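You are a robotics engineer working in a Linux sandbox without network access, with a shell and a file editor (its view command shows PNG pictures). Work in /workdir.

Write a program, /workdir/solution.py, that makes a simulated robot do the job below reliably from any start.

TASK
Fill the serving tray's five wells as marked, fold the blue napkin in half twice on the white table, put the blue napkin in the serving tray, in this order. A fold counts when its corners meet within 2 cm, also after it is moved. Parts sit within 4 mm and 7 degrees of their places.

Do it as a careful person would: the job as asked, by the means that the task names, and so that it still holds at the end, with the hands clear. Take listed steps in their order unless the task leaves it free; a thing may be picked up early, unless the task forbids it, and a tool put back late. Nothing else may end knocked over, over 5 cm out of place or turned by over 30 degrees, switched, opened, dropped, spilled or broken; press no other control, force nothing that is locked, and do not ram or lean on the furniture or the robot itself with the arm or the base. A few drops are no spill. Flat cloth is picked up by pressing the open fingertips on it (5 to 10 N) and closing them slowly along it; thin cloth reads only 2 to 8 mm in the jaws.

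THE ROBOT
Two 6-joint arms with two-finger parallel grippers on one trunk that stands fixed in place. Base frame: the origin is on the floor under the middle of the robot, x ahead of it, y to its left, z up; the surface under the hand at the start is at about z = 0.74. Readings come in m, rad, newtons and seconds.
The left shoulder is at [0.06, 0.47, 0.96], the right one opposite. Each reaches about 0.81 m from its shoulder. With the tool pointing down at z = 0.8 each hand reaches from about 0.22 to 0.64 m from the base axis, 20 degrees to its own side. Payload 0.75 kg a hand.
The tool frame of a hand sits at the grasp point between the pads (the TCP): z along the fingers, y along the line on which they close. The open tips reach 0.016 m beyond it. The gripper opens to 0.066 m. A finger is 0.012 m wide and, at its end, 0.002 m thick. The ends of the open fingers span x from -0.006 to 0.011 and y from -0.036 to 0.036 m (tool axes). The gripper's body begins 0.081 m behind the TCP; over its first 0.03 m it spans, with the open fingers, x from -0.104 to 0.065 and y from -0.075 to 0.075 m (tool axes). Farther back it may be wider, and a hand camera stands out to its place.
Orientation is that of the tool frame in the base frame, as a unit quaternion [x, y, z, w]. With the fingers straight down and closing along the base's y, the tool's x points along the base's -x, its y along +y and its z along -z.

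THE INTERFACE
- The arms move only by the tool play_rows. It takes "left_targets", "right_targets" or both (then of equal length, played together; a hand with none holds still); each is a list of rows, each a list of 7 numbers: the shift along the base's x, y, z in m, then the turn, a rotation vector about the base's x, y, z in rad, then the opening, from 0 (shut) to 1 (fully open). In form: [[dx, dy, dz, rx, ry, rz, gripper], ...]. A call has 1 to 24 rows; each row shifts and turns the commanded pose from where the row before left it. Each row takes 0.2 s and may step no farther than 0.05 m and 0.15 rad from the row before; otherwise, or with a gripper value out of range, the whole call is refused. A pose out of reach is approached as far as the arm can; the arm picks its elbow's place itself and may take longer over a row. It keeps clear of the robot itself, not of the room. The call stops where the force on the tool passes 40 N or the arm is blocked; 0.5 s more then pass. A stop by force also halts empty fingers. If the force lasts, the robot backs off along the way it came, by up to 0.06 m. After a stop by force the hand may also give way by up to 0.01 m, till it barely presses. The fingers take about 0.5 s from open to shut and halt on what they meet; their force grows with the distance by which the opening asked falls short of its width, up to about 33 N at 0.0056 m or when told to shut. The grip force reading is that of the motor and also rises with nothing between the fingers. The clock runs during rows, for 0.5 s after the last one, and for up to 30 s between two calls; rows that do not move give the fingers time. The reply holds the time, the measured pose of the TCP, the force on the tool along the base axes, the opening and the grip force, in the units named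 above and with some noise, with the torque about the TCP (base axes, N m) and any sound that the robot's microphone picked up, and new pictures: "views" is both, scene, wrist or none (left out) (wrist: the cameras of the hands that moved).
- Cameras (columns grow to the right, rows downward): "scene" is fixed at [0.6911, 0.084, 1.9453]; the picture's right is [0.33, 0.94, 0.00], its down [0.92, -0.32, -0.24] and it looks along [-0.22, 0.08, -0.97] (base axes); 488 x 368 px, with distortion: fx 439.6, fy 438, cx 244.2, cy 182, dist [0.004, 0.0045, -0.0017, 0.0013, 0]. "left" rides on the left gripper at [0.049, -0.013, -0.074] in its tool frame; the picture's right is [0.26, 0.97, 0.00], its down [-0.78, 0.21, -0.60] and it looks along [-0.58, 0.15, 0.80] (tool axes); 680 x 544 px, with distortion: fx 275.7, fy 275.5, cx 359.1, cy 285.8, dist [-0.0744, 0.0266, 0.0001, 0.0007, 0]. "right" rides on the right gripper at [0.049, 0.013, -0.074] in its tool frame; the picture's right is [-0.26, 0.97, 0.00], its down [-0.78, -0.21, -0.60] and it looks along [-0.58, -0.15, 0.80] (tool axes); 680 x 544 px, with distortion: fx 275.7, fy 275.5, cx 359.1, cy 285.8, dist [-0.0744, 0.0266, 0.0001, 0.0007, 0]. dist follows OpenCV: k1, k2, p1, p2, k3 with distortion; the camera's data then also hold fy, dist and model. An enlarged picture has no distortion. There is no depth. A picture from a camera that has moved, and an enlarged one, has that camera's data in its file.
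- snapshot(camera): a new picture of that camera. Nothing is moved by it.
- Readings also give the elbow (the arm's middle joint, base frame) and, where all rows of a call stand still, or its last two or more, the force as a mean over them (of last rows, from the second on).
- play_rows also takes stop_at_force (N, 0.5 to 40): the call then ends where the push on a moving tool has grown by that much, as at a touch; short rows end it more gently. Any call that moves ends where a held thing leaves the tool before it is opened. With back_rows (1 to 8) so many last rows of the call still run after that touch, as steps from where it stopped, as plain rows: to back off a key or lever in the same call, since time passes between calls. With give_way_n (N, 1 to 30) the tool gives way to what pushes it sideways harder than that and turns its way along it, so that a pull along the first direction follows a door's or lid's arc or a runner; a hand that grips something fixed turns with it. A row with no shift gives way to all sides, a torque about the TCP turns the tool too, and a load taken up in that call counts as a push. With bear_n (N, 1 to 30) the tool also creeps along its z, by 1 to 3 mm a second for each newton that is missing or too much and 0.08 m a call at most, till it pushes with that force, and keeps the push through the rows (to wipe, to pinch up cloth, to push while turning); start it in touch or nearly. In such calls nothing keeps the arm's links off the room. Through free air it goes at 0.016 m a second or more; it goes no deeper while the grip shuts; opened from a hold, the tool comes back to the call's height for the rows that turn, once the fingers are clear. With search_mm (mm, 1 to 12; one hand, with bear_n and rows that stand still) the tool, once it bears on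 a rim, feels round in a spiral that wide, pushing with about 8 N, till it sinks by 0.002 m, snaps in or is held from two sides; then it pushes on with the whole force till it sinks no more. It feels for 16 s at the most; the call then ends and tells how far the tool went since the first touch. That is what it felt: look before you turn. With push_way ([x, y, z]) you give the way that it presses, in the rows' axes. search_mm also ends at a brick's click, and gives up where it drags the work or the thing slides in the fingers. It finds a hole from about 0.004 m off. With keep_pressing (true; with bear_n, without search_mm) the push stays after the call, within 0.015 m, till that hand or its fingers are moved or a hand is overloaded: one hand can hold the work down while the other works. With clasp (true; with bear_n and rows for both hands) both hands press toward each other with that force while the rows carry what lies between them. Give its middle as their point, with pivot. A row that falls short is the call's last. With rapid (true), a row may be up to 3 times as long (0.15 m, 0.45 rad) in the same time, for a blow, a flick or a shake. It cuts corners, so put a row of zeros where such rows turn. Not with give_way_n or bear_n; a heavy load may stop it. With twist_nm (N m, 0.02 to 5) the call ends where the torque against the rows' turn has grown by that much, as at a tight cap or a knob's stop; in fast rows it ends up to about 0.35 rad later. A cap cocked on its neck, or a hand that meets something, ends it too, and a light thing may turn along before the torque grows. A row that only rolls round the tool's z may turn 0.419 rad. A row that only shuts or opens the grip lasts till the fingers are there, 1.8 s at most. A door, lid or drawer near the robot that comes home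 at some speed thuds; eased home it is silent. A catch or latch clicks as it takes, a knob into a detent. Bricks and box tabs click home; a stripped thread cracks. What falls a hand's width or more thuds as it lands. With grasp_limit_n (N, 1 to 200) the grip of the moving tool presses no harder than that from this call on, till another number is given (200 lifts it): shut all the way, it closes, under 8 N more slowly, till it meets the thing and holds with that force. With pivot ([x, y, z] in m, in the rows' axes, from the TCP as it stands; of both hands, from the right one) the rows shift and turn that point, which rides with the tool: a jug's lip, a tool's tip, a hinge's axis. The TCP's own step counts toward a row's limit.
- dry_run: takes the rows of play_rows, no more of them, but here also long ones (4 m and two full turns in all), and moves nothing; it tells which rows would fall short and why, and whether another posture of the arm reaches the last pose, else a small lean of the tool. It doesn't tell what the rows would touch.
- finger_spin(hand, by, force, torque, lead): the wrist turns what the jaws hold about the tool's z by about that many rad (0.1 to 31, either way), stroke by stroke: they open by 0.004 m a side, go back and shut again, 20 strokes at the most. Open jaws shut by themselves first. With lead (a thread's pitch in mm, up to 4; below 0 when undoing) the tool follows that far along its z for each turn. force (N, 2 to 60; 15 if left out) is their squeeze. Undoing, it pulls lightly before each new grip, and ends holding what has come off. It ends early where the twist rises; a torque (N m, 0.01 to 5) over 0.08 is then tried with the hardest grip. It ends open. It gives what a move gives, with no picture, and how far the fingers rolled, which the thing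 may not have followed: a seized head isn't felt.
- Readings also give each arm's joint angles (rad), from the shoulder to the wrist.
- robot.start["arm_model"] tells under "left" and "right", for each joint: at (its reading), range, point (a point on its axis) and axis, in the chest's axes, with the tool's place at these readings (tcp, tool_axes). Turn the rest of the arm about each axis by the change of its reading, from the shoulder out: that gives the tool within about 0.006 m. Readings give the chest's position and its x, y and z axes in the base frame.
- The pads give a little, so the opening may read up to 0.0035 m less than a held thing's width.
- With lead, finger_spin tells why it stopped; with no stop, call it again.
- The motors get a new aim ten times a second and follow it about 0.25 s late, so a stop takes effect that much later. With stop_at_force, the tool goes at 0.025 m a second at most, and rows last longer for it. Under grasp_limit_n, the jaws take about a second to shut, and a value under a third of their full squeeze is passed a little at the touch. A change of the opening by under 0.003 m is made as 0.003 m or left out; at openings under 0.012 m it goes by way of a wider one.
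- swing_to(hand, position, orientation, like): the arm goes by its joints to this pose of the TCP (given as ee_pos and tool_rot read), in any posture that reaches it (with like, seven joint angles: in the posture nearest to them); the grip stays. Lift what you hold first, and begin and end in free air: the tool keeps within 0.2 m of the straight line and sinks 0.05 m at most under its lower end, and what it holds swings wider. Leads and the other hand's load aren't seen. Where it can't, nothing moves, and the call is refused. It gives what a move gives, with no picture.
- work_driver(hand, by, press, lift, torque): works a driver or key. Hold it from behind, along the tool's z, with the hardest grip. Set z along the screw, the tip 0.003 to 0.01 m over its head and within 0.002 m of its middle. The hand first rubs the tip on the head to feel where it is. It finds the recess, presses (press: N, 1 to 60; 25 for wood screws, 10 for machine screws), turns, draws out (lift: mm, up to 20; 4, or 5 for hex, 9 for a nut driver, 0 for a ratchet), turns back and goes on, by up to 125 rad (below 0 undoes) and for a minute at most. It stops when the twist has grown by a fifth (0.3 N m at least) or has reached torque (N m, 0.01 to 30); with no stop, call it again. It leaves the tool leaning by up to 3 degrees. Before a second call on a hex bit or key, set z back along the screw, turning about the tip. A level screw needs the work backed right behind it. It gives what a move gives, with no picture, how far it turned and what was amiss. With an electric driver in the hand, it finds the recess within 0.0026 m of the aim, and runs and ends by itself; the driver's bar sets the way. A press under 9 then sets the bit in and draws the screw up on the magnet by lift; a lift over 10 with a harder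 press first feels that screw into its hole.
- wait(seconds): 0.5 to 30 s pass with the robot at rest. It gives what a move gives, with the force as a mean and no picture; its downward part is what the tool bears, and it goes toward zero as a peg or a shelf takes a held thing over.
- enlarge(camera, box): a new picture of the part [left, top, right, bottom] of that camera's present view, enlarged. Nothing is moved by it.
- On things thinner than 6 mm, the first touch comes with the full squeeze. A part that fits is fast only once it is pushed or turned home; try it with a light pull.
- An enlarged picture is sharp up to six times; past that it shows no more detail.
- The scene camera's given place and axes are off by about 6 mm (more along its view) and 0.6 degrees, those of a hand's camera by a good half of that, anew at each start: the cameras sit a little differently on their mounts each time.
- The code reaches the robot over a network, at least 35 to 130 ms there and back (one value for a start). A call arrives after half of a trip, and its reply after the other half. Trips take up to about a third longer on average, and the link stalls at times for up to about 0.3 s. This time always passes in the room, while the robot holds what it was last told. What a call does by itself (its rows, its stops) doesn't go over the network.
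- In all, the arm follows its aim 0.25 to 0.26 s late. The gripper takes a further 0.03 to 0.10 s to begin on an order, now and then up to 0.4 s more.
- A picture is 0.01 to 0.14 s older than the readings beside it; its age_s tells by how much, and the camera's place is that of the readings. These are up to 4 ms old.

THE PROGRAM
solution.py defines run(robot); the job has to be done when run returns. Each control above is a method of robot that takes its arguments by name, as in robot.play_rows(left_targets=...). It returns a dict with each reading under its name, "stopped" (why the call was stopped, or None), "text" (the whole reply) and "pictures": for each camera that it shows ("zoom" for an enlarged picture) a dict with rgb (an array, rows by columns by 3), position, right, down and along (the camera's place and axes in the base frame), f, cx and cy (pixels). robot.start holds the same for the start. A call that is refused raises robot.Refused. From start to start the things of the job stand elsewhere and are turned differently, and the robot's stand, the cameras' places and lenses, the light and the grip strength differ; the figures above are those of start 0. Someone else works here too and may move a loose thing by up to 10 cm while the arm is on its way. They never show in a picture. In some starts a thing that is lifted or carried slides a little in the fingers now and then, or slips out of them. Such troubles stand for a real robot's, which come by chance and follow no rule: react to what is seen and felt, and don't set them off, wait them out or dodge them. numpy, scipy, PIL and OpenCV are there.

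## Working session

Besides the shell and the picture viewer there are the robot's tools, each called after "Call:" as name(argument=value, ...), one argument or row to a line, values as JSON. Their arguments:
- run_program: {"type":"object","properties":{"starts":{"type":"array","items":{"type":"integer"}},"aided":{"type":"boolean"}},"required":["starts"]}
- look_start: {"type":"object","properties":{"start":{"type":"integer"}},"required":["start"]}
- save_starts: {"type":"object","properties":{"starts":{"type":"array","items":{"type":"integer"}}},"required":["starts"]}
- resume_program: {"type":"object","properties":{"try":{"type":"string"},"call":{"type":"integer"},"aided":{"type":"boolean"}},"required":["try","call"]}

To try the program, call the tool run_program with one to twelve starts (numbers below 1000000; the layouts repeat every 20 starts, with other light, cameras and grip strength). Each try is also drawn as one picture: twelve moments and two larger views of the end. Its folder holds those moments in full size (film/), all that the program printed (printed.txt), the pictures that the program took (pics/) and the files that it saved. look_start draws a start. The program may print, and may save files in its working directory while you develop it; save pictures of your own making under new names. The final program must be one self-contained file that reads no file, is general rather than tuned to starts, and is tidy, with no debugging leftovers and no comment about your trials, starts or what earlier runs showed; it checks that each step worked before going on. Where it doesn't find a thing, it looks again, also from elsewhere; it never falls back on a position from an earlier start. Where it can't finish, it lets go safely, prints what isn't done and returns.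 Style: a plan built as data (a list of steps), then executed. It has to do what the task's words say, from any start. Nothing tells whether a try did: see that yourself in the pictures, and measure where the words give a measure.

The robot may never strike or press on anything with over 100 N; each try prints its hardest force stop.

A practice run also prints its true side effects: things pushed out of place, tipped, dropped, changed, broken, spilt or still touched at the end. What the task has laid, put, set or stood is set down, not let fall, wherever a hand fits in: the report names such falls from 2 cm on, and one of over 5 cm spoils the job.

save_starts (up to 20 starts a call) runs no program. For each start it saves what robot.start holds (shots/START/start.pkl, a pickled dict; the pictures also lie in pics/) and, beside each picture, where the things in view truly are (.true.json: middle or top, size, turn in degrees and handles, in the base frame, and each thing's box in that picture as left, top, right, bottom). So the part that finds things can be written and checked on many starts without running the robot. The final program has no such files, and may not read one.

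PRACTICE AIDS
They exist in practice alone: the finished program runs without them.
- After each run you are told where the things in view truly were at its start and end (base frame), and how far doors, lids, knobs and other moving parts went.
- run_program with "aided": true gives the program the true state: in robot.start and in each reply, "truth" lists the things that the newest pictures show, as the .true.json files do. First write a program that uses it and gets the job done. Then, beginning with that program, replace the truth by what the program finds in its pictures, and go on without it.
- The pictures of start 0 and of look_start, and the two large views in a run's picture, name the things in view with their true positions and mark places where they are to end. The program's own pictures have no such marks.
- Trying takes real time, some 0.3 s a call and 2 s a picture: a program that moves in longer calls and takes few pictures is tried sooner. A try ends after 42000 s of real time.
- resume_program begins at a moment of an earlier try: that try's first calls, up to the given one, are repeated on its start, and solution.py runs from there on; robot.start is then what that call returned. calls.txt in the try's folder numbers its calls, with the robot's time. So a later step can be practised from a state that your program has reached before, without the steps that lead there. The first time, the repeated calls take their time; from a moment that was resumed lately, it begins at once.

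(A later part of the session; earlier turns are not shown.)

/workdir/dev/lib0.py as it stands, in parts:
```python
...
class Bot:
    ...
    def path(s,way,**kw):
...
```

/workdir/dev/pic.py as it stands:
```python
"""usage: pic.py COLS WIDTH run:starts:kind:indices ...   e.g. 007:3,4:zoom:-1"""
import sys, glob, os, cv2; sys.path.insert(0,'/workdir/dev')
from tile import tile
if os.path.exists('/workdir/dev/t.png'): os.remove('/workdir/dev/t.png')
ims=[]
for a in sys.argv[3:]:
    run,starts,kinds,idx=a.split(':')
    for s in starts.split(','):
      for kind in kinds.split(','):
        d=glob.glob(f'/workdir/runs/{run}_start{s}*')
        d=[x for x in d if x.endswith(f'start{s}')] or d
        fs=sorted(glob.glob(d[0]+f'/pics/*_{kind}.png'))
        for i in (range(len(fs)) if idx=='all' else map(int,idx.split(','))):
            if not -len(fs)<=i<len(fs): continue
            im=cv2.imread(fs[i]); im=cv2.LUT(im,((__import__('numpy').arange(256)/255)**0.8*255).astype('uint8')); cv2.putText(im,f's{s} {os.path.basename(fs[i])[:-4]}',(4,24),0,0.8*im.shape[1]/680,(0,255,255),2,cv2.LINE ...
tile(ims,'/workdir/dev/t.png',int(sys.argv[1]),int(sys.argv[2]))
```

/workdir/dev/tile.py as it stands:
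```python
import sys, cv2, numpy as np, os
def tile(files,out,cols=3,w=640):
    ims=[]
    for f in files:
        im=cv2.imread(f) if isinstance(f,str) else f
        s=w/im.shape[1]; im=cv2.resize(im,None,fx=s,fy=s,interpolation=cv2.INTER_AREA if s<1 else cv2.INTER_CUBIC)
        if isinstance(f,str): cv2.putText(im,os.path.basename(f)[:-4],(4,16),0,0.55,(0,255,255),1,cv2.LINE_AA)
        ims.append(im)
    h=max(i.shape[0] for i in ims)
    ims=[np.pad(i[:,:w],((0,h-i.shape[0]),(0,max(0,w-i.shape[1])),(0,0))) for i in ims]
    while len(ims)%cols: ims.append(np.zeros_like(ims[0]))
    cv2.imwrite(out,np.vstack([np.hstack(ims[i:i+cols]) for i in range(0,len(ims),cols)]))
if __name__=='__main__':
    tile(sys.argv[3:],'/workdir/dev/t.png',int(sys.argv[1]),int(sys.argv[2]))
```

```bash
cd /workdir; ls runs/013_start10 runs/013_start10/pics; cat runs/013_start10/log.txt | cut -c1-220 | head -90
```

```text
runs/013_start10:
calls.txt
film
film.png
log.txt
pics
printed.txt
solution.py

runs/013_start10/pics:
000_left.json
000_left.png
000_right.json
000_right.png
000_scene.json
000_scene.png
002_zoom.json
002_zoom.png
003_left.json
003_left.png
003_right.json
003_right.png
009_left.json
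009_left.png
009_right.json
009_right.png
010_left.json
010_left.png
010_right.json
010_right.png
012_left.json
012_left.png
012_right.json
012_right.png
013_left.json
013_left.png
013_right.json
013_right.png
013_scene.json
013_scene.png
015_left.json
015_left.png
015_right.json
015_right.png
015_scene.json
015_scene.png
017_left.json
017_left.png
017_right.json
017_right.png
020_zoom.json
020_zoom.png
021_right.json
021_right.png
025_right.json
025_right.png
026_right.json
026_right.png
028_right.json
028_right.png
031_right.json
031_right.png
033_right.json
033_right.png
034_left.json
034_left.png
038_left.json
038_left.png
040_left.json
040_left.png
042_left.json
042_left.png
045_left.json
045_left.png
047_left.json
047_left.png
048_right.json
048_right.png
052_right.json
052_right.png
053_right.json
053_right.png
055_right.json
055_right.png
058_right.json
058_right.png
060_right.json
060_right.png
061_left.json
061_left.png
064_left.json
064_left.png
066_left.json
066_left.png
067_left.json
067_left.png
071_left.json
071_left.png
072_left.json
072_left.png
073_right.json
073_right.png
077_right.json
077_right.png
078_right.json
078_right.png
080_right.json
080_right.png
083_right.json
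083_right.png
084_right.json
084_right.png
[1] t=3.1 (16) | l [ 240.1  558.7 1003.4] F[6.1 0.5 3.1] T[ 2. 16. 10.] w66.0 | r [ 239.  -497.  1009.2] F[ 4.9 -0.7  2.8] T[  7.  11. -11.] w66.0 
    NAPKIN start [[336, 132, 741], [309, -229, 741], [667, -263, 741], [695, 99, 741]] 0.742 1.0 d03 d12 d01 d23 d02 d13 361 360 362 363 515 507
    seen [[297.0, -249.0], [656.0, -284.0], [683.0, 77.0], [325.0, 101.0]] [360.7 362.  358.8 351.1] 0.993
[3] t=7.9 (45) | l [500.3  75.2 831.7] F[-13.   10.4   0.5] T[ 3. -9.  9.] w47.9 | r [ 470.5 -256.1  838.8] F[-5.2 -3.6  1.5] T[  1.  12. -10.] w46.9 
    bearings left 493 0.98 2.9 [-12.2 -22.6  -0.7  24.7 -48.7   6.8]
    bearings right 483 0.99 2.7 [ -12.4  -19.     2.7   13.7   -9.1 -101.4]
[4] t=10.3 (62) | l [500.7  75.7 763.4] F[-1.   1.5  0.9] T[ 0. 13. -8.] w47.9 | r [ 469.  -258.7  772.2] F[-9.1 -5.   3.5] T[1. 9. 4.] w46.9 
    settle left [ 2.3 -5.5  5.5] [ 0.4 -1.4 -0.1]
    settle right [ 5.4  5.  -2.7] [-0.3 -3.   0.1]
[5] t=11.9 (77) | l [502.5  71.8 768.8] F[-12.3  10.5   2. ] T[-5.  1. -8.] w47.9 | r [ 474.8 -254.4  769. ] F[-8.5 -5.3  2.4] T[ 1. 11.  6.] w46.9 
    settle left [ 0.6 -1.7  0.4] [-0.2 -0.1 -0. ]
    settle right [-0.3  0.6  0.5] [ 0.4  0.2 -0.2]
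[6] t=13.6 (85) | l [503.4  70.4 768.9] F[-13.4  10.3   3.3] T[ 3. 11. -9.] w47.9 | r [ 473.4 -254.9  769.8] F[-8.2 -4.6  2.9] T[-3. 11.  2.] w46.9 
    settle left [-0.3 -0.3  0.3] [-0.3 -0.2 -0. ]
    settle right [ 1.1  1.1 -0.2] [-0.3  0.   0.1]
[7] t=16.7 (146) | l [507.4  66.5 760.6] F[-8.1  6.7  5.5] T[ 14.  14. -13.] w47.6 | r [ 477.2 -252.6  759.9] F[-6.7 -4.5  5.9] T[-1. -8.  0.] w46.9 
    pressed left [ 2.8 -1.8  2.8] [ 0.3 -0.1  0.3]
    pressed right [1.4 0.3 2.4] [ 0.1  0.  -0.1]
[8] t=31.6 (549) | l [507.2  64.6 760.6] F[ 6.1 -3.9  7.6] T[23.  5. -6.] w2.0 | r [ 478.7 -249.6  759.7] F[-0.6 -0.2  7.3] T[-4. 15.  3.] w2.0 
    closed left [ 2.6 -3.6  2.7] [ 0.1 -0.3  0.1] WIDTH 2.0
    closed right [2.9 3.3 2.2] [ 0.1 -0.4 -0.1] WIDTH 2.0
[9] t=33.0 (593) | l [498.3  70.3 773.5] F[-0.6 -0.1 -4.2] T[-11.  -9.  -6.] w2.0 | r [ 472.1 -252.8  780.2] F[ 3.2  1.5 -4.5] T[ 5. -7.  5.] w2.0 
[10] t=36.6 (671) | l [526.9 119.2 931.5] F[ 17.5 -11.3   1.5] T[ 8. -2.  3.] w2.0 | r [ 526.9 -194.5  937.1] F[-13.9  -8.8  -3. ] T[ 1. -8. -7.] w2.0 
    NAPKIN hanging [[533, 172, 750], [528, -191, 754], [545, -201, 756], [554, 160, 750]] 0.931 0.12 d03 d12 d01 d23 d02 d13 24 20 363 361 373 352
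[11] t=40.6 (777) | l [312.8 125.5 786. ] F[ 6.3 -6.2 -3.9] T[10.  9. -3.] w2.0 | r [ 310.1 -195.4  779.4] F[ 4.8  6.4 -4.6] T[-7.  7. -3.] w2.0 
[12] t=41.6 (802) | l [307.2 126.1 780. ] F[ 0.7 -0.6  3.2] T[12.  4.  6.] w2.0 | r [ 308.5 -193.   778. ] F[2.7 2.2 2.1] T[-11.   8.   5.] w2.0 
    NAPKIN laid [[478, 179, 741], [479, -185, 741], [482, -193, 741], [484, 170, 742]] 0.775 0.5 d03 d12 d01 d23 d02 d13 11 9 364 363 372 355
[13] t=42.7 (826) | l [306.3 125.7 779.7] F[-1.   0.1  2.6] T[ -6. -10.   1.] w13.9 | r [ 307.4 -193.8  777.6] F[ 0.5 -0.2  2.3] T[12.  3.  8.] w13.9 
[14] t=45.2 (856) | l [283.4 132.3 845.8] F[-0.7 -1.5 -5.6] T[ 2. -8.  2.] w13.9 | r [ 284.6 -197.1  846.8] F[-0.6 -0.3 -5.5] T[  1. -10.  -8.] w13.9 
[15] t=48.0 (867) | l [237.  555.5 995.4] F[-3.9 -3.8 -3.3] T[  1. -13.  14.] w13.9 | r [ 238.9 -497.1  997. ] F[ 2.   1.2 -1.6] T[ -3. -11.  -9.] w13.9 
    NAPKIN fold1 [[478, 179, 741], [479, -185, 741], [482, -193, 741], [484, 170, 741]] 0.754 0.53 d03 d12 d01 d23 d02 d13 11 9 364 363 372 355
    seen [[291.0, -213.0], [470.0, -214.0], [471.0, 149.0], [302.0, 148.0]] [179.  363.  169.  361.2] 0.515
[17] t=53.0 (890) | r [452.5 -77.5 821. ] F[-11.9 -14.1   1.5] T[ 6. -5.  0.] w64.9 
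    bearings right 268 0.92 1.8 [-4.6  0.8  0.5  8.5  5.5 -0.1]
[18] t=54.9 (902) | r [451.5 -80.3 763. ] F[-11.7 -13.4   2.8] T[13. -1.  4.] w64.9 
    settle right [0.8 2.8 8. ] [ 0.9 -1.4  0.3]
[19] t=56.5 (916) | r [451.  -77.5 771.5] F[-7.  -8.3  2.2] T[-5.  8.  6.] w64.9 
    settle right [ 1.3  0.  -0.5] [ 0.1 -0.1 -0. ]
[20] t=58.9 (949) | r [455.5 -73.4 760. ] F[-8.4 -9.7  7.3] T[ 0. 13.  7.] w64.9 
[21] t=67.8 (1150) | r [457.  -70.4 760.3] F[-3.8 -4.1 11.3] T[11. -5.  7.] w3.4 
[22] t=69.4 (1187) | r [448.5 -77.8 775.5] F[10.6 11.  -4.2] T[-4. -2.  0.] w3.1 
[23] t=70.3 (1199) | r [458.4 -67.7 775.4] F[3.3 5.2 0.5] T[-6. 10. -7.] w3.1 
[24] t=72.1 (1225) | r [460.6 -65.8 760.6] F[0.5 0.7 3.1] T[-10.   9.  -9.] w3.1 
[25] t=74.7 (1301) | r [461.1 -59.4 760.6] F[-0.8  1.5 12.1] T[-39.  -1. -16.] w64.3 
[26] t=76.5 (1339) | r [ 417.5 -165.9  836.1] F[ 7.7  7.2 -2. ] T[-5.  4. -5.] w64.6 
TRIAL 10 0 r F10 o0.065 r7 in0.022 a22 y-75 err [1.7 2.8 1. ] [ 0.2 -0.4  0.2] w 3.4 None 3.1 gather B,T [77.  87.9] lift [4.  8.1] left [37.8 35. ]
[27] t=80.9 (1355) | l [461.   76.9 819.7] F[-11.7  10.7   1.2] T[-11.  -9.  12.] w52.7 
    bearings left 21 0.1 2.6 [ 1.6  3.7 -1.3  0.8 -9.7 -3.3]
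[28] t=82.6 (1369) | l [460.2  80.9 763.9] F[-3.7  3.4  1.7] T[ 0. 12. -5.] w52.7 
    settle left [ 2.  -3.8  6.4] [-0.6 -1.4  0. ]
[29] t=84.2 (1380) | l [462.3  78.  771.5] F[-7.2  6.   1.8] T[ 2. 13. -7.] w52.7 
    settle left [-0.2 -1.  -1. ] [ 0.2 -0.1 -0.1]
[30] t=87.1 (1450) | l [467.9  70.4 759.4] F[-7.4  7.1 12.5] T[ 25. -13.  -3.] w51.7 
[31] t=96.2 (1665) | l [470.5  68.  759.5] F[-0.6  1.6 16.9] T[ 2. -4. -6.] w5.8 
[32] t=97.8 (1702) | l [458.7  78.1 767.1] F[10.2 -8.3 -4.7] T[-12.  -5.  -4.] w2.0 
[33] t=98.7 (1721) | l [469.1  70.5 768.4] F[-6.7  5.5 -0.1] T[-1. 14. -8.] w2.0 
[34] t=100.5 (1764) | l [476.9  62.9 760.2] F[-8.6  8.   6.7] T[16. 14. -4.] w2.0 
[35] t=102.9 (1813) | l [477.7  52.9 761.4] F[-1.2 -0.6 16.7] T[55. -2. -3.] w51.0 
[36] t=105.0 (1846) | l [413.9 170.1 827.9] F[ 8.5 -6.1 -2.3] T[2. 9. 9.] w51.3 
TRIAL 10 1 l F16 o0.052 r7 in0.01 a0 y75 err [ 4.4 -4.6  0.4] [-0.5 -0.9 -0.3] w 5.8 None 2.0 gather B,T [27.1 19.8] lift [-9.  -6.8] left [-14.8  -8.7]
[37] t=106.4 (1852) | r [ 460.2 -123.   811.3] F[-11.3 -10.3   1.3] T[ 6. -6.  8.] w59.8 
[38] t=108.0 (1877) | r [ 460.3 -121.3  761.2] F[-2.4 -3.2  5.4] T[10. 12.  5.] w59.5 
    settle right [-0.3  8.9  9.7] [ 0.6 -1.   0.3]
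[39] t=109.7 (1904) | r [ 458.4 -115.5  764.3] F[-10.3 -10.3   2. ] T[-4.  9. 11.] w59.8 
    settle right [1.6 3.1 6.7] [ 0.5 -0.6 -0. ]
[40] t=112.1 (1937) | r [ 460.3 -113.2  760.8] F[-8.  -8.1  5.3] T[14. -1. 10.] w59.5 
[41] t=129.3 (2225) | r [ 460.4 -109.3  760.1] F[2.9 2.5 7.3] T[-13.   0.  -2.] w2.0 
[42] t=131.0 (2279) | r [ 454.3 -114.7  783.3] F[ 4.4  4.  -4.4] T[ 9. -5. -7.] w1.7 
[43] t=132.0 (2308) | r [ 464.5 -105.6  782.6] F[-0.7 -1.5  1.9] T[-4. 16.  3.] w1.7 
[44] t=133.8 (2356) | r [ 465.2 -105.6  765.8] F[-1.  -1.2  2.5] T[-3. 12.  3.] w1.7 
[45] t=136.4 (2438) | r [ 465.2 -102.2  760.7] F[-2.1 -1.7  6.2] T[ -9. -17.   3.] w57.8 
[46] t=138.2 (2479) | r [ 418.9 -161.4  844.6] F[ 8.2  9.5 -1.7] T[ -5.   7. -14.] w58.1 
TRIAL 10 2 r F3 o0.058 r17 in0.01 a0 y-111 err [-1.2 -2.   1.8] [-0.7  0.8  0.1] w 2.0 None 1.7 gather B,T [-1.  37.1] lift [-3.8  3.9] left [-8.5 26.3]
[47] t=139.6 (2486) | l [451.6  78.7 834.4] F[-10.4   9.5   0.3] T[ -3. -11.  -8.] w65.3 
[48] t=141.3 (2496) | l [450.1  81.9 776.3] F[-10.1   8.5   1.2] T[ 0. 10. -5.] w65.3 
    settle left [ 0.  -7.9 -5.7] [ 0.3  0.5 -0.3]
[49] t=142.9 (2511) | l [451.8  73.3 770.8] F[-10.2  10.4   2.2] T[ 4. 11. -8.] w65.3 
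    settle left [-1.6  0.7 -0.3] [0.1 0.  0.2]
[50] t=145.3 (2566) | l [454.   70.3 759.9] F[-7.8  7.9  5.5] T[-13.   2.  -6.] w64.9 
[51] t=151.8 (2755) | l [455.9  67.5 760.2] F[-2.   2.5  7.8] T[-2. -3. -8.] w2.7 
[52] t=153.4 (2812) | l [448.1  74.6 779.8] F[ 5.7 -4.9 -4.5] T[ -1. -11.  -5.] w2.7 
[53] t=154.2 (2832) | l [458.4  66.5 778.3] F[-8.1  7.9  3.1] T[ 0.  8. -6.] w2.7 
[54] t=156.0 (2881) | l [459.4  65.4 760.9] F[-7.5  7.6  2.9] T[ 3. 11. -8.] w2.7 
[55] t=158.5 (2937) | l [461.4  59.2 760.8] F[-4.3  3.6  7.8] T[ 8. -8.  1.] w64.3 
[56] t=160.3 (2964) | l [416.4 162.4 844.9] F[ 7.8 -7.5 -3.2] T[9. 0. 7.] w64.6 
TRIAL 10 3 l F6 o0.065 r17 in0.022 a0 y72 err [ 2.5 -1.7  0.9] [ 0.1 -0.1 -0.1] w 2.7 None 2.7 gather B,T [54.4 44.8] lift [7.9 6.9] left [20.5 29.1]
[57] t=161.8 (2970) | r [452.7 -86.7 823. ] F[-10.3 -11.8   0.5] T[12. -3.  9.] w52.4 
[58] t=163.4 (2988) | r [450.4 -89.3 764.7] F[-11.2 -11.9   2.2] T[0. 5. 7.] w52.4 
    settle right [0.7 7.5 6.2] [ 1.1 -1.   0.4]
[59] t=165.0 (3014) | r [451.2 -81.9 770.6] F[-11.4 -11.2   2.8] T[1. 6. 4.] w52.4 
```

```bash
cd /workdir; for s in 0 4 5 8 11 13; do echo == $s; tail -4 runs/013_start$s/log.txt | cut -c1-400; done; cat shots/0/pics/000_scene.true.json | head -c 3000
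```

```text
== 0
[30] t=78.3 (1262) | l [458.5  68.5 759.1] F[-8.1  8.1  5.8] T[28. 10.  1.] w58.1 
[31] t=82.7 (1397) | l [460.1  65.  759.2] F[-4.2  4.8  9.3] T[-1. -2. -4.] w8.4 
[32] t=83.8 (1430) | l [460.   62.  760.9] F[-8.7  9.5  8.7] T[-10.  -2.  -8.] w14.8 left hand out of reach, approached as far as the arm can: row 2 (row 2: joint 2 at its end (1 is at the shoulder); short by 0.0 m and 0.017 rad) 
TROUBLE a pose is out of the arm's reach
== 4
    NAPKIN laid [[463, 154, 741], [466, -210, 741], [468, -219, 741], [467, 144, 742]] 0.774 0.52 d03 d12 d01 d23 d02 d13 11 9 364 363 373 354
[13] t=38.2 (781) | l [306.  124.8 772.6] F[ 3.8 -5.4 -3.2] T[-2.  4. -5.] w13.7 | r [ 307.4 -192.3  777.4] F[0.6 1.5 1.7] T[-7. -2. -7.] w13.7 
[14] t=39.3 (807) | l [283.  123.9 773. ] F[ 4.1 -6.2 -4.4] T[-10.  -4. -21.] w13.7 | r [ 288.6 -195.7  771.1] F[ 3.4  3.6 -1.6] T[6. 3. 6.] w13.7 right hand out of reach, approached as far as the arm can: row 2 (row 2: the arm would meet the robot's body; short by 0.005 m and 0.0 rad) 
TROUBLE a pose is out of the arm's reach
== 5
[41] t=114.0 (1884) | r [ 469.  -115.   759.1] F[-7.  -6.5 12.2] T[-22.  17.  -1.] w52.4 
[42] t=117.9 (1986) | r [ 471.5 -112.9  759.4] F[-1.6 -2.9 15.7] T[  1.   5. -10.] w8.4 
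[43] t=119.9 (2020) | r [ 472.9 -116.6  762.9] F[ 3.6  1.7 11.9] T[-13.  15.   1.] w16.7 right hand out of reach, approached as far as the arm can: row 4 (row 4: joint 6 at its end (1 is at the shoulder); short by 0.001 m and 0.035 rad) 
TROUBLE a pose is out of the arm's reach
== 8
[30] t=86.3 (1331) | l [465.6  72.9 758.2] F[-4.3  4.9  4.7] T[12. 12. -6.] w65.1 
[31] t=94.7 (1541) | l [467.1  70.7 758.1] F[ 0.6 -0.3  9.5] T[ 2.  8. -9.] w9.5 
[32] t=95.7 (1570) | l [466.5  69.1 759.8] F[-8.4 10.1  8.9] T[-19.   0. -12.] w17.3 left hand out of reach, approached as far as the arm can: row 2 (row 2: joint 2 at its end (1 is at the shoulder); short by 0.001 m and 0.087 rad) 
TROUBLE a pose is out of the arm's reach
== 11
[20] t=55.0 (896) | r [466.6 -75.  756.1] F[-6.7 -6.5 11.5] T[-72.  21.  -1.] w58.3 
[21] t=60.0 (1025) | r [471.1 -74.2 756.1] F[-4.6 -4.7 17.1] T[-23. -11.  13.] w10.1 
[22] t=61.4 (1055) | r [470.5 -76.  759.1] F[ 5.  -0.6 20.6] T[-22.   3.   4.] w15.8 right hand out of reach, approached as far as the arm can: row 4 (row 4: joint 6 at its end (1 is at the shoulder); short by 0.0 m and 0.017 rad) 
TROUBLE a pose is out of the arm's reach
== 13
    closed right [ 2.1  2.5 -0.3] [ 0.  -0.2 -0.1] WIDTH 2.4
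[9] t=26.2 (453) | l [416.7 157.4 779.7] F[ 2.2 -2.8 -5.4] T[ -5. -12.  -4.] w2.1 | r [ 405.  -159.9  779.5] F[-0.1  0.  -5. ] T[13. -7.  9.] w2.4 
[10] t=30.2 (546) | l [510.7 121.4 932.3] F[ 3.1 -3.8  1.7] T[8. 8. 9.] w2.1 | r [ 524.3 -187.6  935.3] F[-15.6  -8.1  -2.3] T[  6.  -3. -13.] w2.4 left hand out of reach, approached as far as the arm can: row 15 (row 15: the arm is stretched; short by 0.014 m and 0.035 rad) 
TROUBLE a pose is out of the arm's reach
{"time_s": 0.0, "things": [{"name": "serving tray", "centre": [0.568, 0.34, 0.756], "size": [0.3, 0.33, 0.032], "yaw": 86.0, "tilt": 0, "foot_top_z": [0.74, 0.772], "box": [244, 142, 386, 286]}, {"name": "juice glass", "centre": [0.585, 0.424, 0.786], "size": [0.056, 0.055, 0.08], "yaw": 86.0, "tilt": 0, "foot_top_z": [0.746, 0.826], "box": [334, 192, 360, 218]}, {"name": "green dip pot", "centre": [0.676, 0.372, 0.769], "size": [0.05, 0.049, 0.046], "yaw": 86.0, "tilt": 0, "foot_top_z": [0.746, 0.792], "box": [330, 235, 351, 254]}, {"name": "yellow butter pot", "centre": [0.668, 0.272, 0.767], "size": [0.043, 0.042, 0.042], "yaw": 86.0, "tilt": 0, "foot_top_z": [0.746, 0.788], "box": [295, 246, 313, 263]}, {"name": "white salt shaker", "centre": [0.571, 0.245, 0.773], "size": [0.027, 0.027, 0.055], "yaw": 86.0, "tilt": 0, "foot_top_z": [0.746, 0.801], "box": [275, 218, 287, 230]}, {"name": "black pepper shaker", "centre": [0.578, 0.329, 0.773], "size": [0.027, 0.027, 0.055], "yaw": 86.0, "tilt": 0, "foot_top_z": [0.746, 0.801], "box": [305, 209, 318, 222]}, {"name": "blue napkin", "centre": [0.445, -0.02, 0.74], "corners": [[0.622, 0.161, 0.741], [0.261, 0.169, 0.741], [0.259, -0.194, 0.741], [0.62, -0.203, 0.741]], "top_z": 0.742, "own_corners": [[0.261, 0.169, 0.741], [0.259, -0.194, 0.741], [0.62, -0.203, 0.741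], [0.622, 0.161, 0.741]], "lies_open": 1.0, "box": [96, 134, 257, 299]}, {"name": "white table", "top": [0.52, 0.13, 0.74], "size": [0.9, 0.61], "yaw": -90.0}, {"name": "serving tray", "top": [0.61, 0.337, 0.746], "size": [0.282, 0.23], "yaw": 86.0}]}
```

```bash
cd /workdir; python3 dev/pic.py 3 640 013:10:zoom:-1 013:10:right:6,7,8,9,10
```

```text
(no output)
```

View /workdir/dev/t.png

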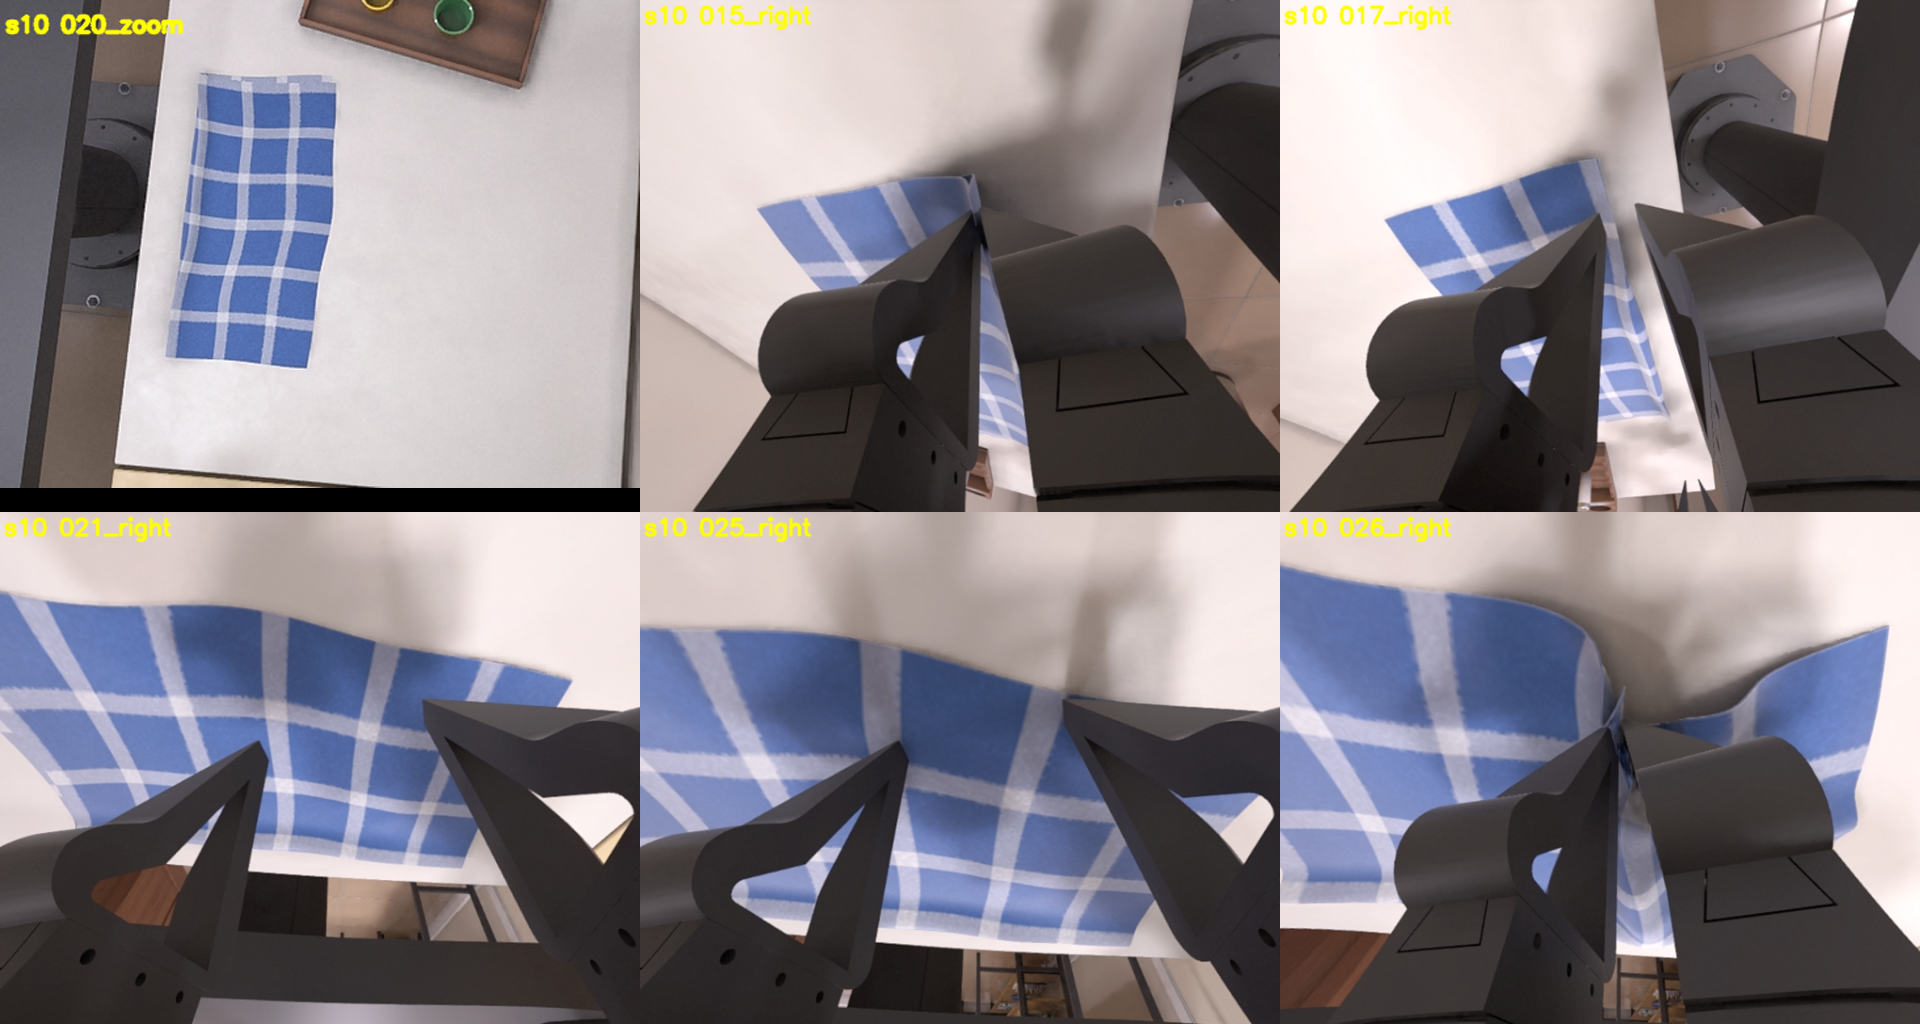

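```bash
cd /workdir; for r in 010_start19 011_start19; do ls runs/$r; grep -h "^\[" runs/$r/log.txt runs/$r/printed.txt 2>/dev/null | cut -c1-60 | awk 'NR%3==0'; done; python3 -c "import mujoco" ; nproc; which gcc g++ cc clang; python3 -c "import numba"; head -30 runs/013_start10/calls.txt | cut -c1-200
```

```text
calls.txt
film
film.png
log.txt
pics
printed.txt
solution.py
calls.txt
film
film.png
log.txt
pics
printed.txt
shape0.png
shape1.png
shape2.png
solution.py
[3] t=7.9 (33) | l [580.4 100.9 994. ] F[ 2.4 -0.7  1.3] T[ 
2
1 3.1 s play_rows
2 3.2 s enlarge
3 7.9 s play_rows
4 10.3 s play_rows
5 11.9 s play_rows
6 13.6 s play_rows
7 16.7 s play_rows
8 31.6 s play_rows
9 33.0 s play_rows
10 36.6 s play_rows
11 40.6 s play_rows
12 41.6 s play_rows
13 42.7 s play_rows
14 45.2 s play_rows
15 48.0 s play_rows
16 48.1 s enlarge
17 53.0 s play_rows
18 54.9 s play_rows
19 56.5 s play_rows
20 58.9 s play_rows
21 67.8 s play_rows
22 69.4 s play_rows
23 70.3 s play_rows
24 72.1 s play_rows
25 74.7 s play_rows
26 76.5 s play_rows
27 80.9 s play_rows
28 82.6 s play_rows
29 84.2 s play_rows
30 87.1 s play_rowswhich: no gcc in (/usr/local/sbin:/usr/local/bin:/usr/sbin:/usr/bin:/sbin:/bin)
which: no g++ in (/usr/local/sbin:/usr/local/bin:/usr/sbin:/usr/bin:/sbin:/bin)
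which: no cc in (/usr/local/sbin:/usr/local/bin:/usr/sbin:/usr/bin:/sbin:/bin)
which: no clang in (/usr/local/sbin:/usr/local/bin:/usr/sbin:/usr/bin:/sbin:/bin)
Traceback (most recent call last):
  File "<string>", line 1, in <module>
    import numba
ModuleNotFoundError: No module named 'numba'
```

```bash
cd /workdir; python3 dev/pic.py 4 480 012:5:scene,left,right,zoom:all; ls runs/012_start5/pics/*.png | wc -l; grep -v settle runs/012_start5/log.txt | cut -c1-230 | tail -32
```

```text
39
[11] t=33.7 (759) | l [315.3 108.7 773.3] F[ 1.9 -3.4 -3.2] T[-5. -1.  4.] w2.3 | r [ 317.2 -207.7  775.7] F[-0.2 -0.4  2.4] T[-9.  2. -1.] w2.3 
    NAPKIN laid [[472, 131, 741], [476, -233, 741], [479, -241, 741], [476, 123, 741]] 0.772 0.52 d03 d12 d01 d23 d02 d13 9 9 364 364 372 356
[12] t=35.0 (797) | l [314.4 108.4 773.2] F[ 2.4 -4.5 -3.2] T[-2.  0.  5.] w14.1 | r [ 317.  -206.9  775.7] F[-0.1  0.2  1.8] T[-8. -1. -4.] w14.1 
[13] t=37.5 (841) | l [296.5 113.5 853.8] F[-0.9 -0.1 -5.3] T[-5. -7.  4.] w14.1 | r [ 294.6 -212.1  848.1] F[-0.6  0.7 -4.6] T[  3. -13.  -2.] w14.1 
[14] t=41.0 (859) | l [ 239.2  554.6 1004.9] F[-4.4 -2.2 -3.4] T[ -4. -13.  10.] w14.1 | r [ 239.2 -496.4  995.9] F[-0.1  1.1 -3.9] T[ 5. -9. -1.] w14.1 
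    NAPKIN fold1 [[472, 131, 741], [476, -232, 741], [479, -241, 741], [476, 123, 741]] 0.754 0.53 d03 d12 d01 d23 d02 d13 9 9 363 364 372 355
    seen [[302.0, -225.0], [479.0, -228.0], [480.0, 134.0], [311.0, 132.0]] [177.  362.  169.  357.1] 0.509
    midline [305. -42. 743.] [495.  -42.6 743. ] -0.18161155922760333
    spans 0.497 0.599
[16] t=45.9 (888) | l [321.5 -35.3 838.1] F[-5.4 10.   1.2] T[-5. -9.  4.] w45.6 | r [477.4 -44.5 830.9] F[-10.6 -11.7  -0.2] T[ 6. -4.  5.] w64.2 
    bearings left 184 0.83 1.2 [-1.6  1.4  0.3  3.1  1.9  1.7]
    bearings right 167 0.96 1.7 [ 2.3  0.6  2.1  2.8  0.3 -1.8]
[17] t=47.9 (908) | l [321.  -32.2 771.4] F[-3.   7.7  2.8] T[10.  8. -5.] w45.6 | r [476.7 -46.9 763. ] F[-1.2 -1.2  2.4] T[ 3. 14.  6.] w64.2 
[18] t=49.5 (931) | l [318.4 -36.8 772.2] F[-3.9  9.7  2.4] T[ 9. 11. -8.] w45.6 | r [477.3 -44.4 770.2] F[4.  3.4 0.3] T[-2. 12.  9.] w64.2 
[19] t=51.2 (940) | l [320.3 -36.2 770.6] F[-3.6  9.3  3.4] T[ 8.  7. -8.] w45.6 | r [476.3 -43.  770.5] F[3.3 1.7 0.8] T[-2. 11. 12.] w64.2 
[20] t=53.8 (1016) | l [320.9 -36.7 761.5] F[-5.  11.7  7.7] T[ 1.  8. -9.] w46.0 | r [478.6 -40.6 759.3] F[-1.4 -2.2  4.9] T[11. 19.  8.] w64.2 
    pressed left [0.5 1.8 2.6] [0.8 0.4 0.1]
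    pressed right [0.2 2.  0.3] [-0.2  0.2 -0.4]
[21] t=56.7 (1149) | l [326.2 -43.6 761.2] F[-5.4  9.3  7.6] T[11. 10. -4.] w2.3 | r [478.4 -39.3 759.2] F[8.8 8.4 8.2] T[-7. 26.  1.] w9.9 
    closed left [-4.9 -5.1  2.3] [ 0.   0.2 -0.5] WIDTH 2.3
    closed right [-0.1  3.3  0.2] [-0.2 -0.1 -0.4] WIDTH 9.9
[22] t=58.0 (1200) | l [325.  -37.6 780.6] F[ 2.4 -5.5 -5.9] T[-11.  -1.  -4.] w1.9 | r [471.  -45.9 772.7] F[ 0.4 -0.1 -4. ] T[13. -3.  3.] w9.5 
    NAPKIN pinched [[493, 106, 741], [486, -214, 741], [493, -217, 742], [500, 88, 741]] 0.774 0.47 d03 d12 d01 d23 d02 d13 19 8 320 305 323 302
[24] t=62.5 (1305) | l [ 325.2 -153.8  951.6] F[-6.4 15.5 -2.1] T[-13.  -4.  -4.] w1.9 | r [ 471.2 -147.2  952.5] F[10.4  8.8  0.7] T[-13.   3.  -5.] w9.5 
    NAPKIN hanging [[312, -78, 741], [326, -183, 741], [461, -179, 766], [475, -141, 781]] 0.946 0.16 d03 d12 d01 d23 d02 d13 179 137 106 43 182 160
[25] t=66.7 (1382) | l [318.9  44.1 778.2] F[ 5.5 -8.8 -5.2] T[ 8.  9. -4.] w1.9 | r [467.5  43.6 788.3] F[-5.7 -6.3  2.8] T[-10.   7.  11.] w9.5 
[26] t=67.8 (1404) | l [319.1  48.3 776.7] F[ 3.1 -5.5 -2.4] T[ 1. -3.  1.] w1.9 | r [462.7  38.8 772.4] F[ -9.9 -12.2   2. ] T[  2. -12.   7.] w9.5 
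    NAPKIN laid [[315, -28, 741], [272, -152, 741], [492, -120, 741], [466, -87, 740]] 0.778 0.36 d03 d12 d01 d23 d02 d13 162 222 131 42 199 205
[27] t=68.9 (1421) | l [319.2  49.2 775.9] F[ 3.6 -5.1 -3.2] T[ 1. 11. -8.] w14.1 | r [462.7  39.2 772.5] F[ -7.8 -10.6   2.8] T[-14.   3.  -7.] w13.7 
[28] t=70.7 (1452) | l [295.6  51.9 812.3] F[ 6.6 -6.7 -4. ] T[-8. -7. -2.] w14.1 | r [486.8  43.2 806.7] F[-10.7 -11.8   0.8] T[10. -1. -6.] w13.7 
[29] t=74.6 (1512) | l [ 242.5  556.6 1006.6] F[-4.2 -4.5 -4.1] T[  0. -12.  10.] w14.1 | r [ 239.9 -489.4 1008.9] F[ 4.6 -0.8  2.5] T[  7. -12. -10.] w13.7 
TROUBLE the napkin is not in sight
```

View /workdir/dev/t.png

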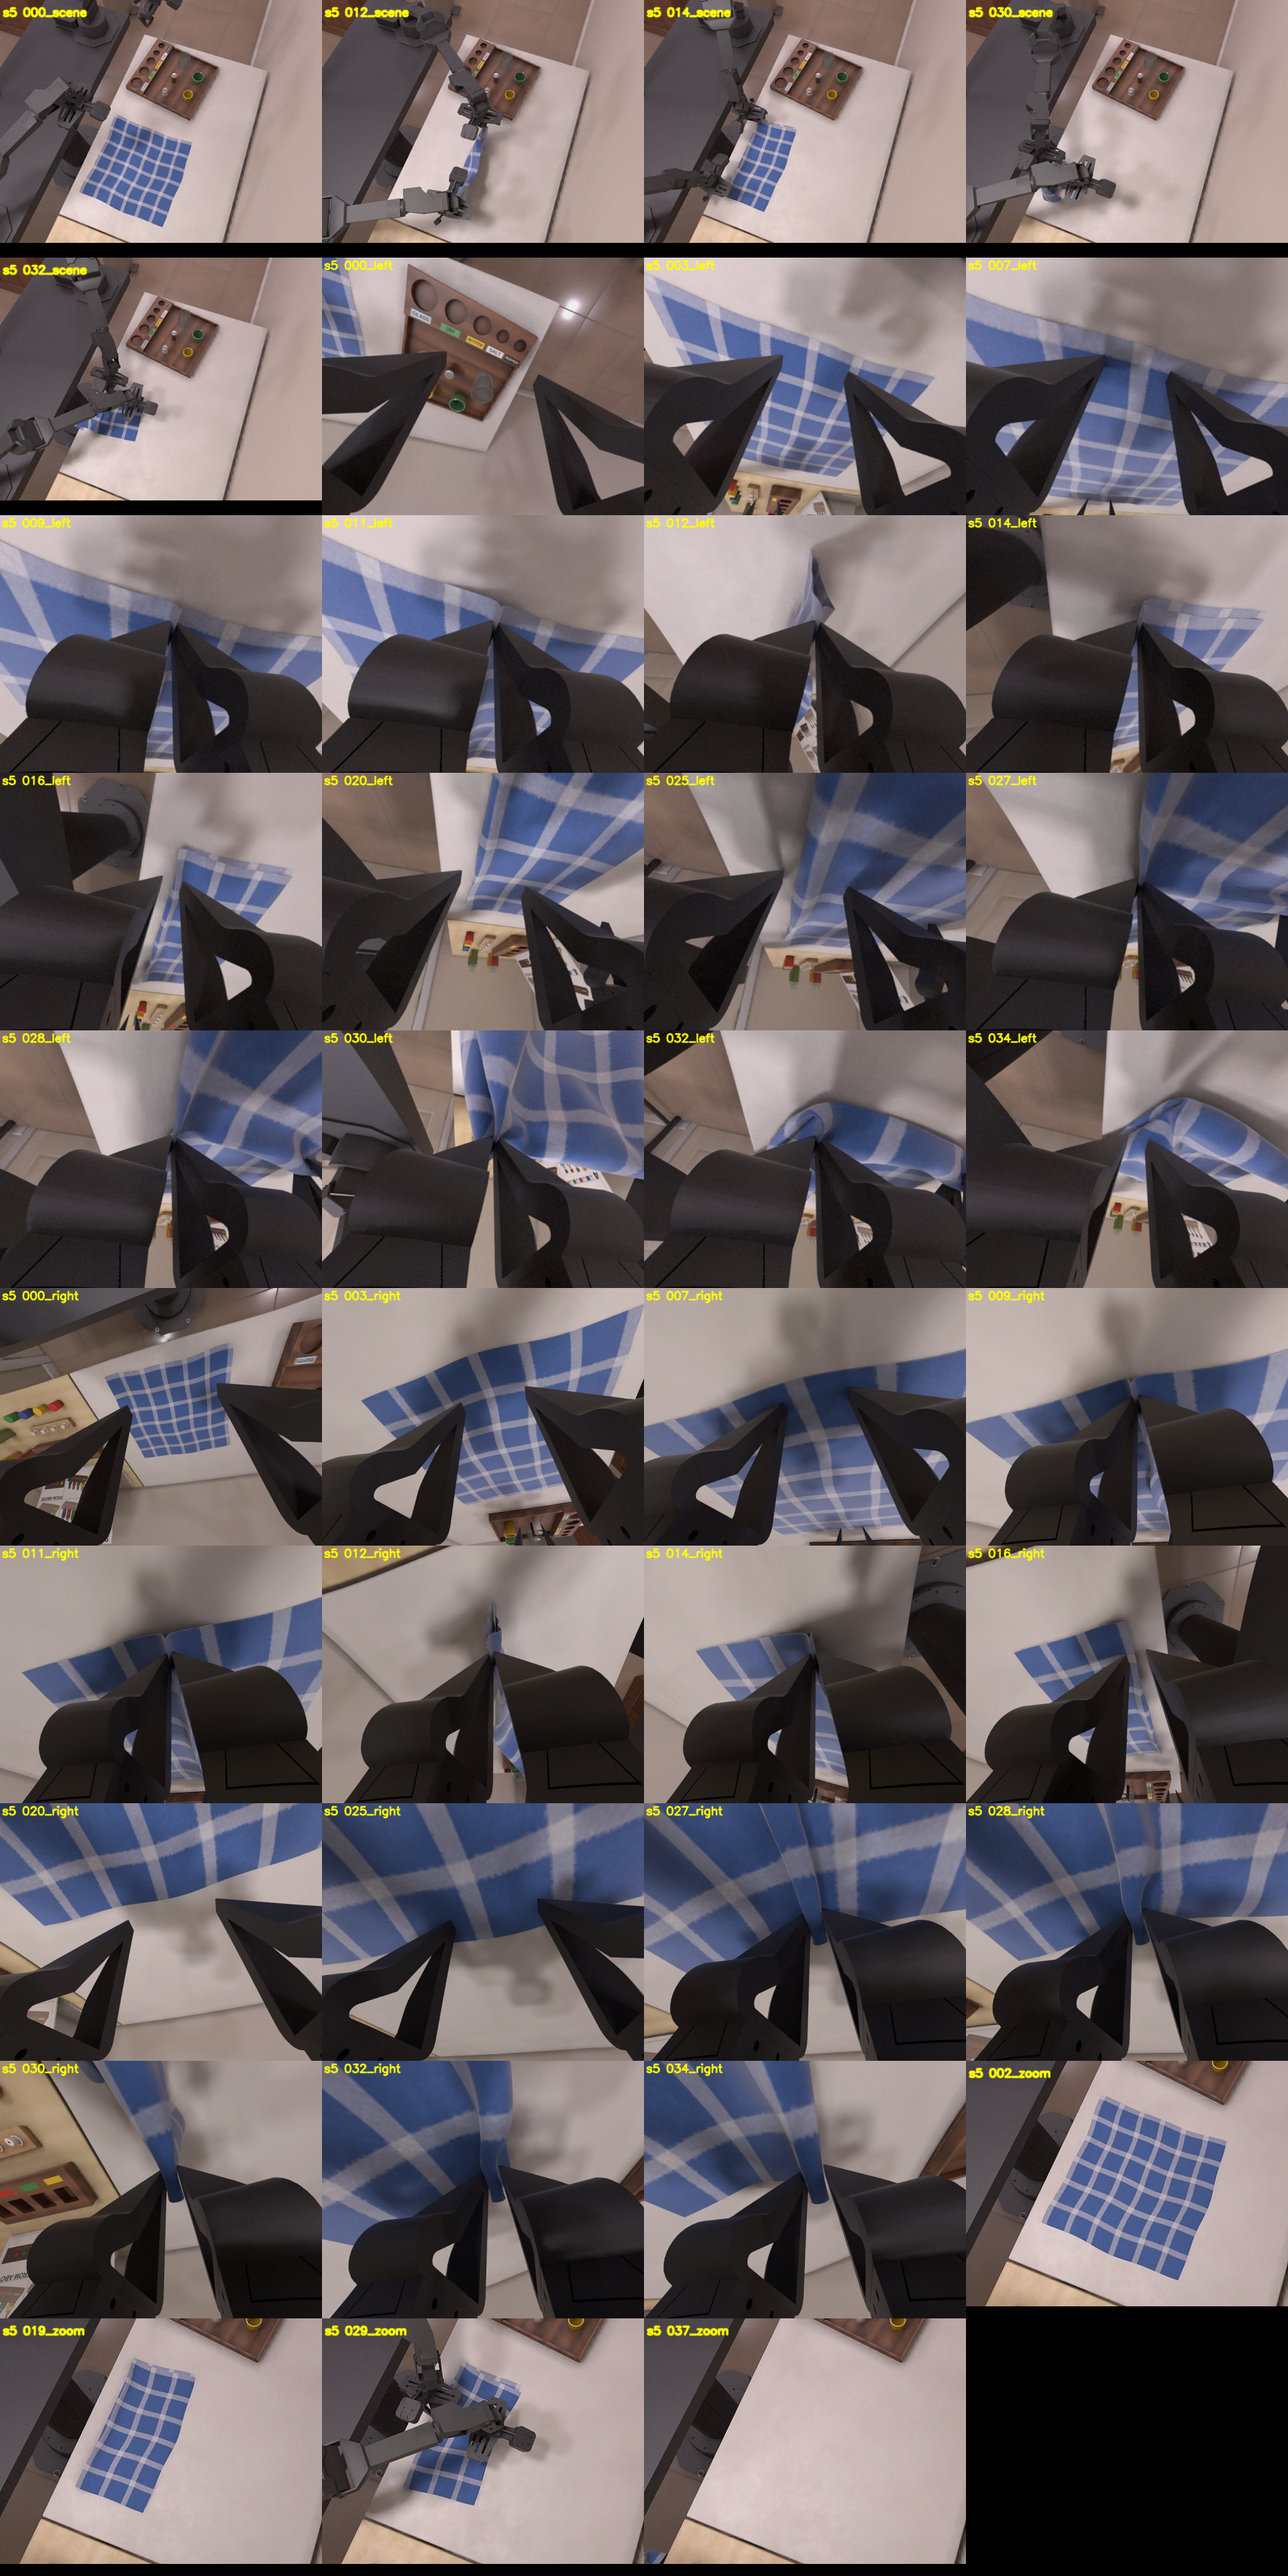

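```bash
cd /workdir; python3 - <<'E'
import cv2,sys,glob,numpy as np
sys.path.insert(0,'dev')
from tile import tile
ims=[]
for f in ['runs/012_start5/pics/027_right.png','runs/012_start5/pics/028_right.png','runs/013_start2/pics/026_right.png','runs/013_start9/pics/026_right.png','runs/013_start5/pics/026_right.png','runs/013_start7/pics/026_right.png','runs/013_start3/pics/026_right.png','runs/013_start0/pics/026_right.png']:
    im=cv2.imread(f)
    if im is None: print('no',f); continue
    im=im[90:360,220:490]; im=cv2.resize(im,None,fx=2,fy=2,interpolation=cv2.INTER_CUBIC)
    im=cv2.LUT(im,((np.arange(256)/255)**0.6*255).astype('uint8')); cv2.putText(im,f[5:].replace('/pics/',' '),(4,20),0,0.6,(0,255,255),2); ims.append(im)
tile(ims,'dev/t.png',4,480)
E
ls runs/013_start2/pics | grep right.png | head -20
```

```text
no runs/013_start2/pics/026_right.png
no runs/013_start9/pics/026_right.png
no runs/013_start3/pics/026_right.png
000_right.png
003_right.png
007_right.png
009_right.png
011_right.png
012_right.png
014_right.png
016_right.png
020_right.png
024_right.png
025_right.png
027_right.png
028_right.png
032_right.png
034_right.png
049_right.png
053_right.png
054_right.png
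056_right.png
059_right.png[ WARN:0@0.067] global loadsave.cpp:275 findDecoder imread_('runs/013_start2/pics/026_right.png'): can't open/read file: check file path/integrity
[ WARN:0@0.067] global loadsave.cpp:275 findDecoder imread_('runs/013_start9/pics/026_right.png'): can't open/read file: check file path/integrity
[ WARN:0@0.104] global loadsave.cpp:275 findDecoder imread_('runs/013_start3/pics/026_right.png'): can't open/read file: check file path/integrity
```

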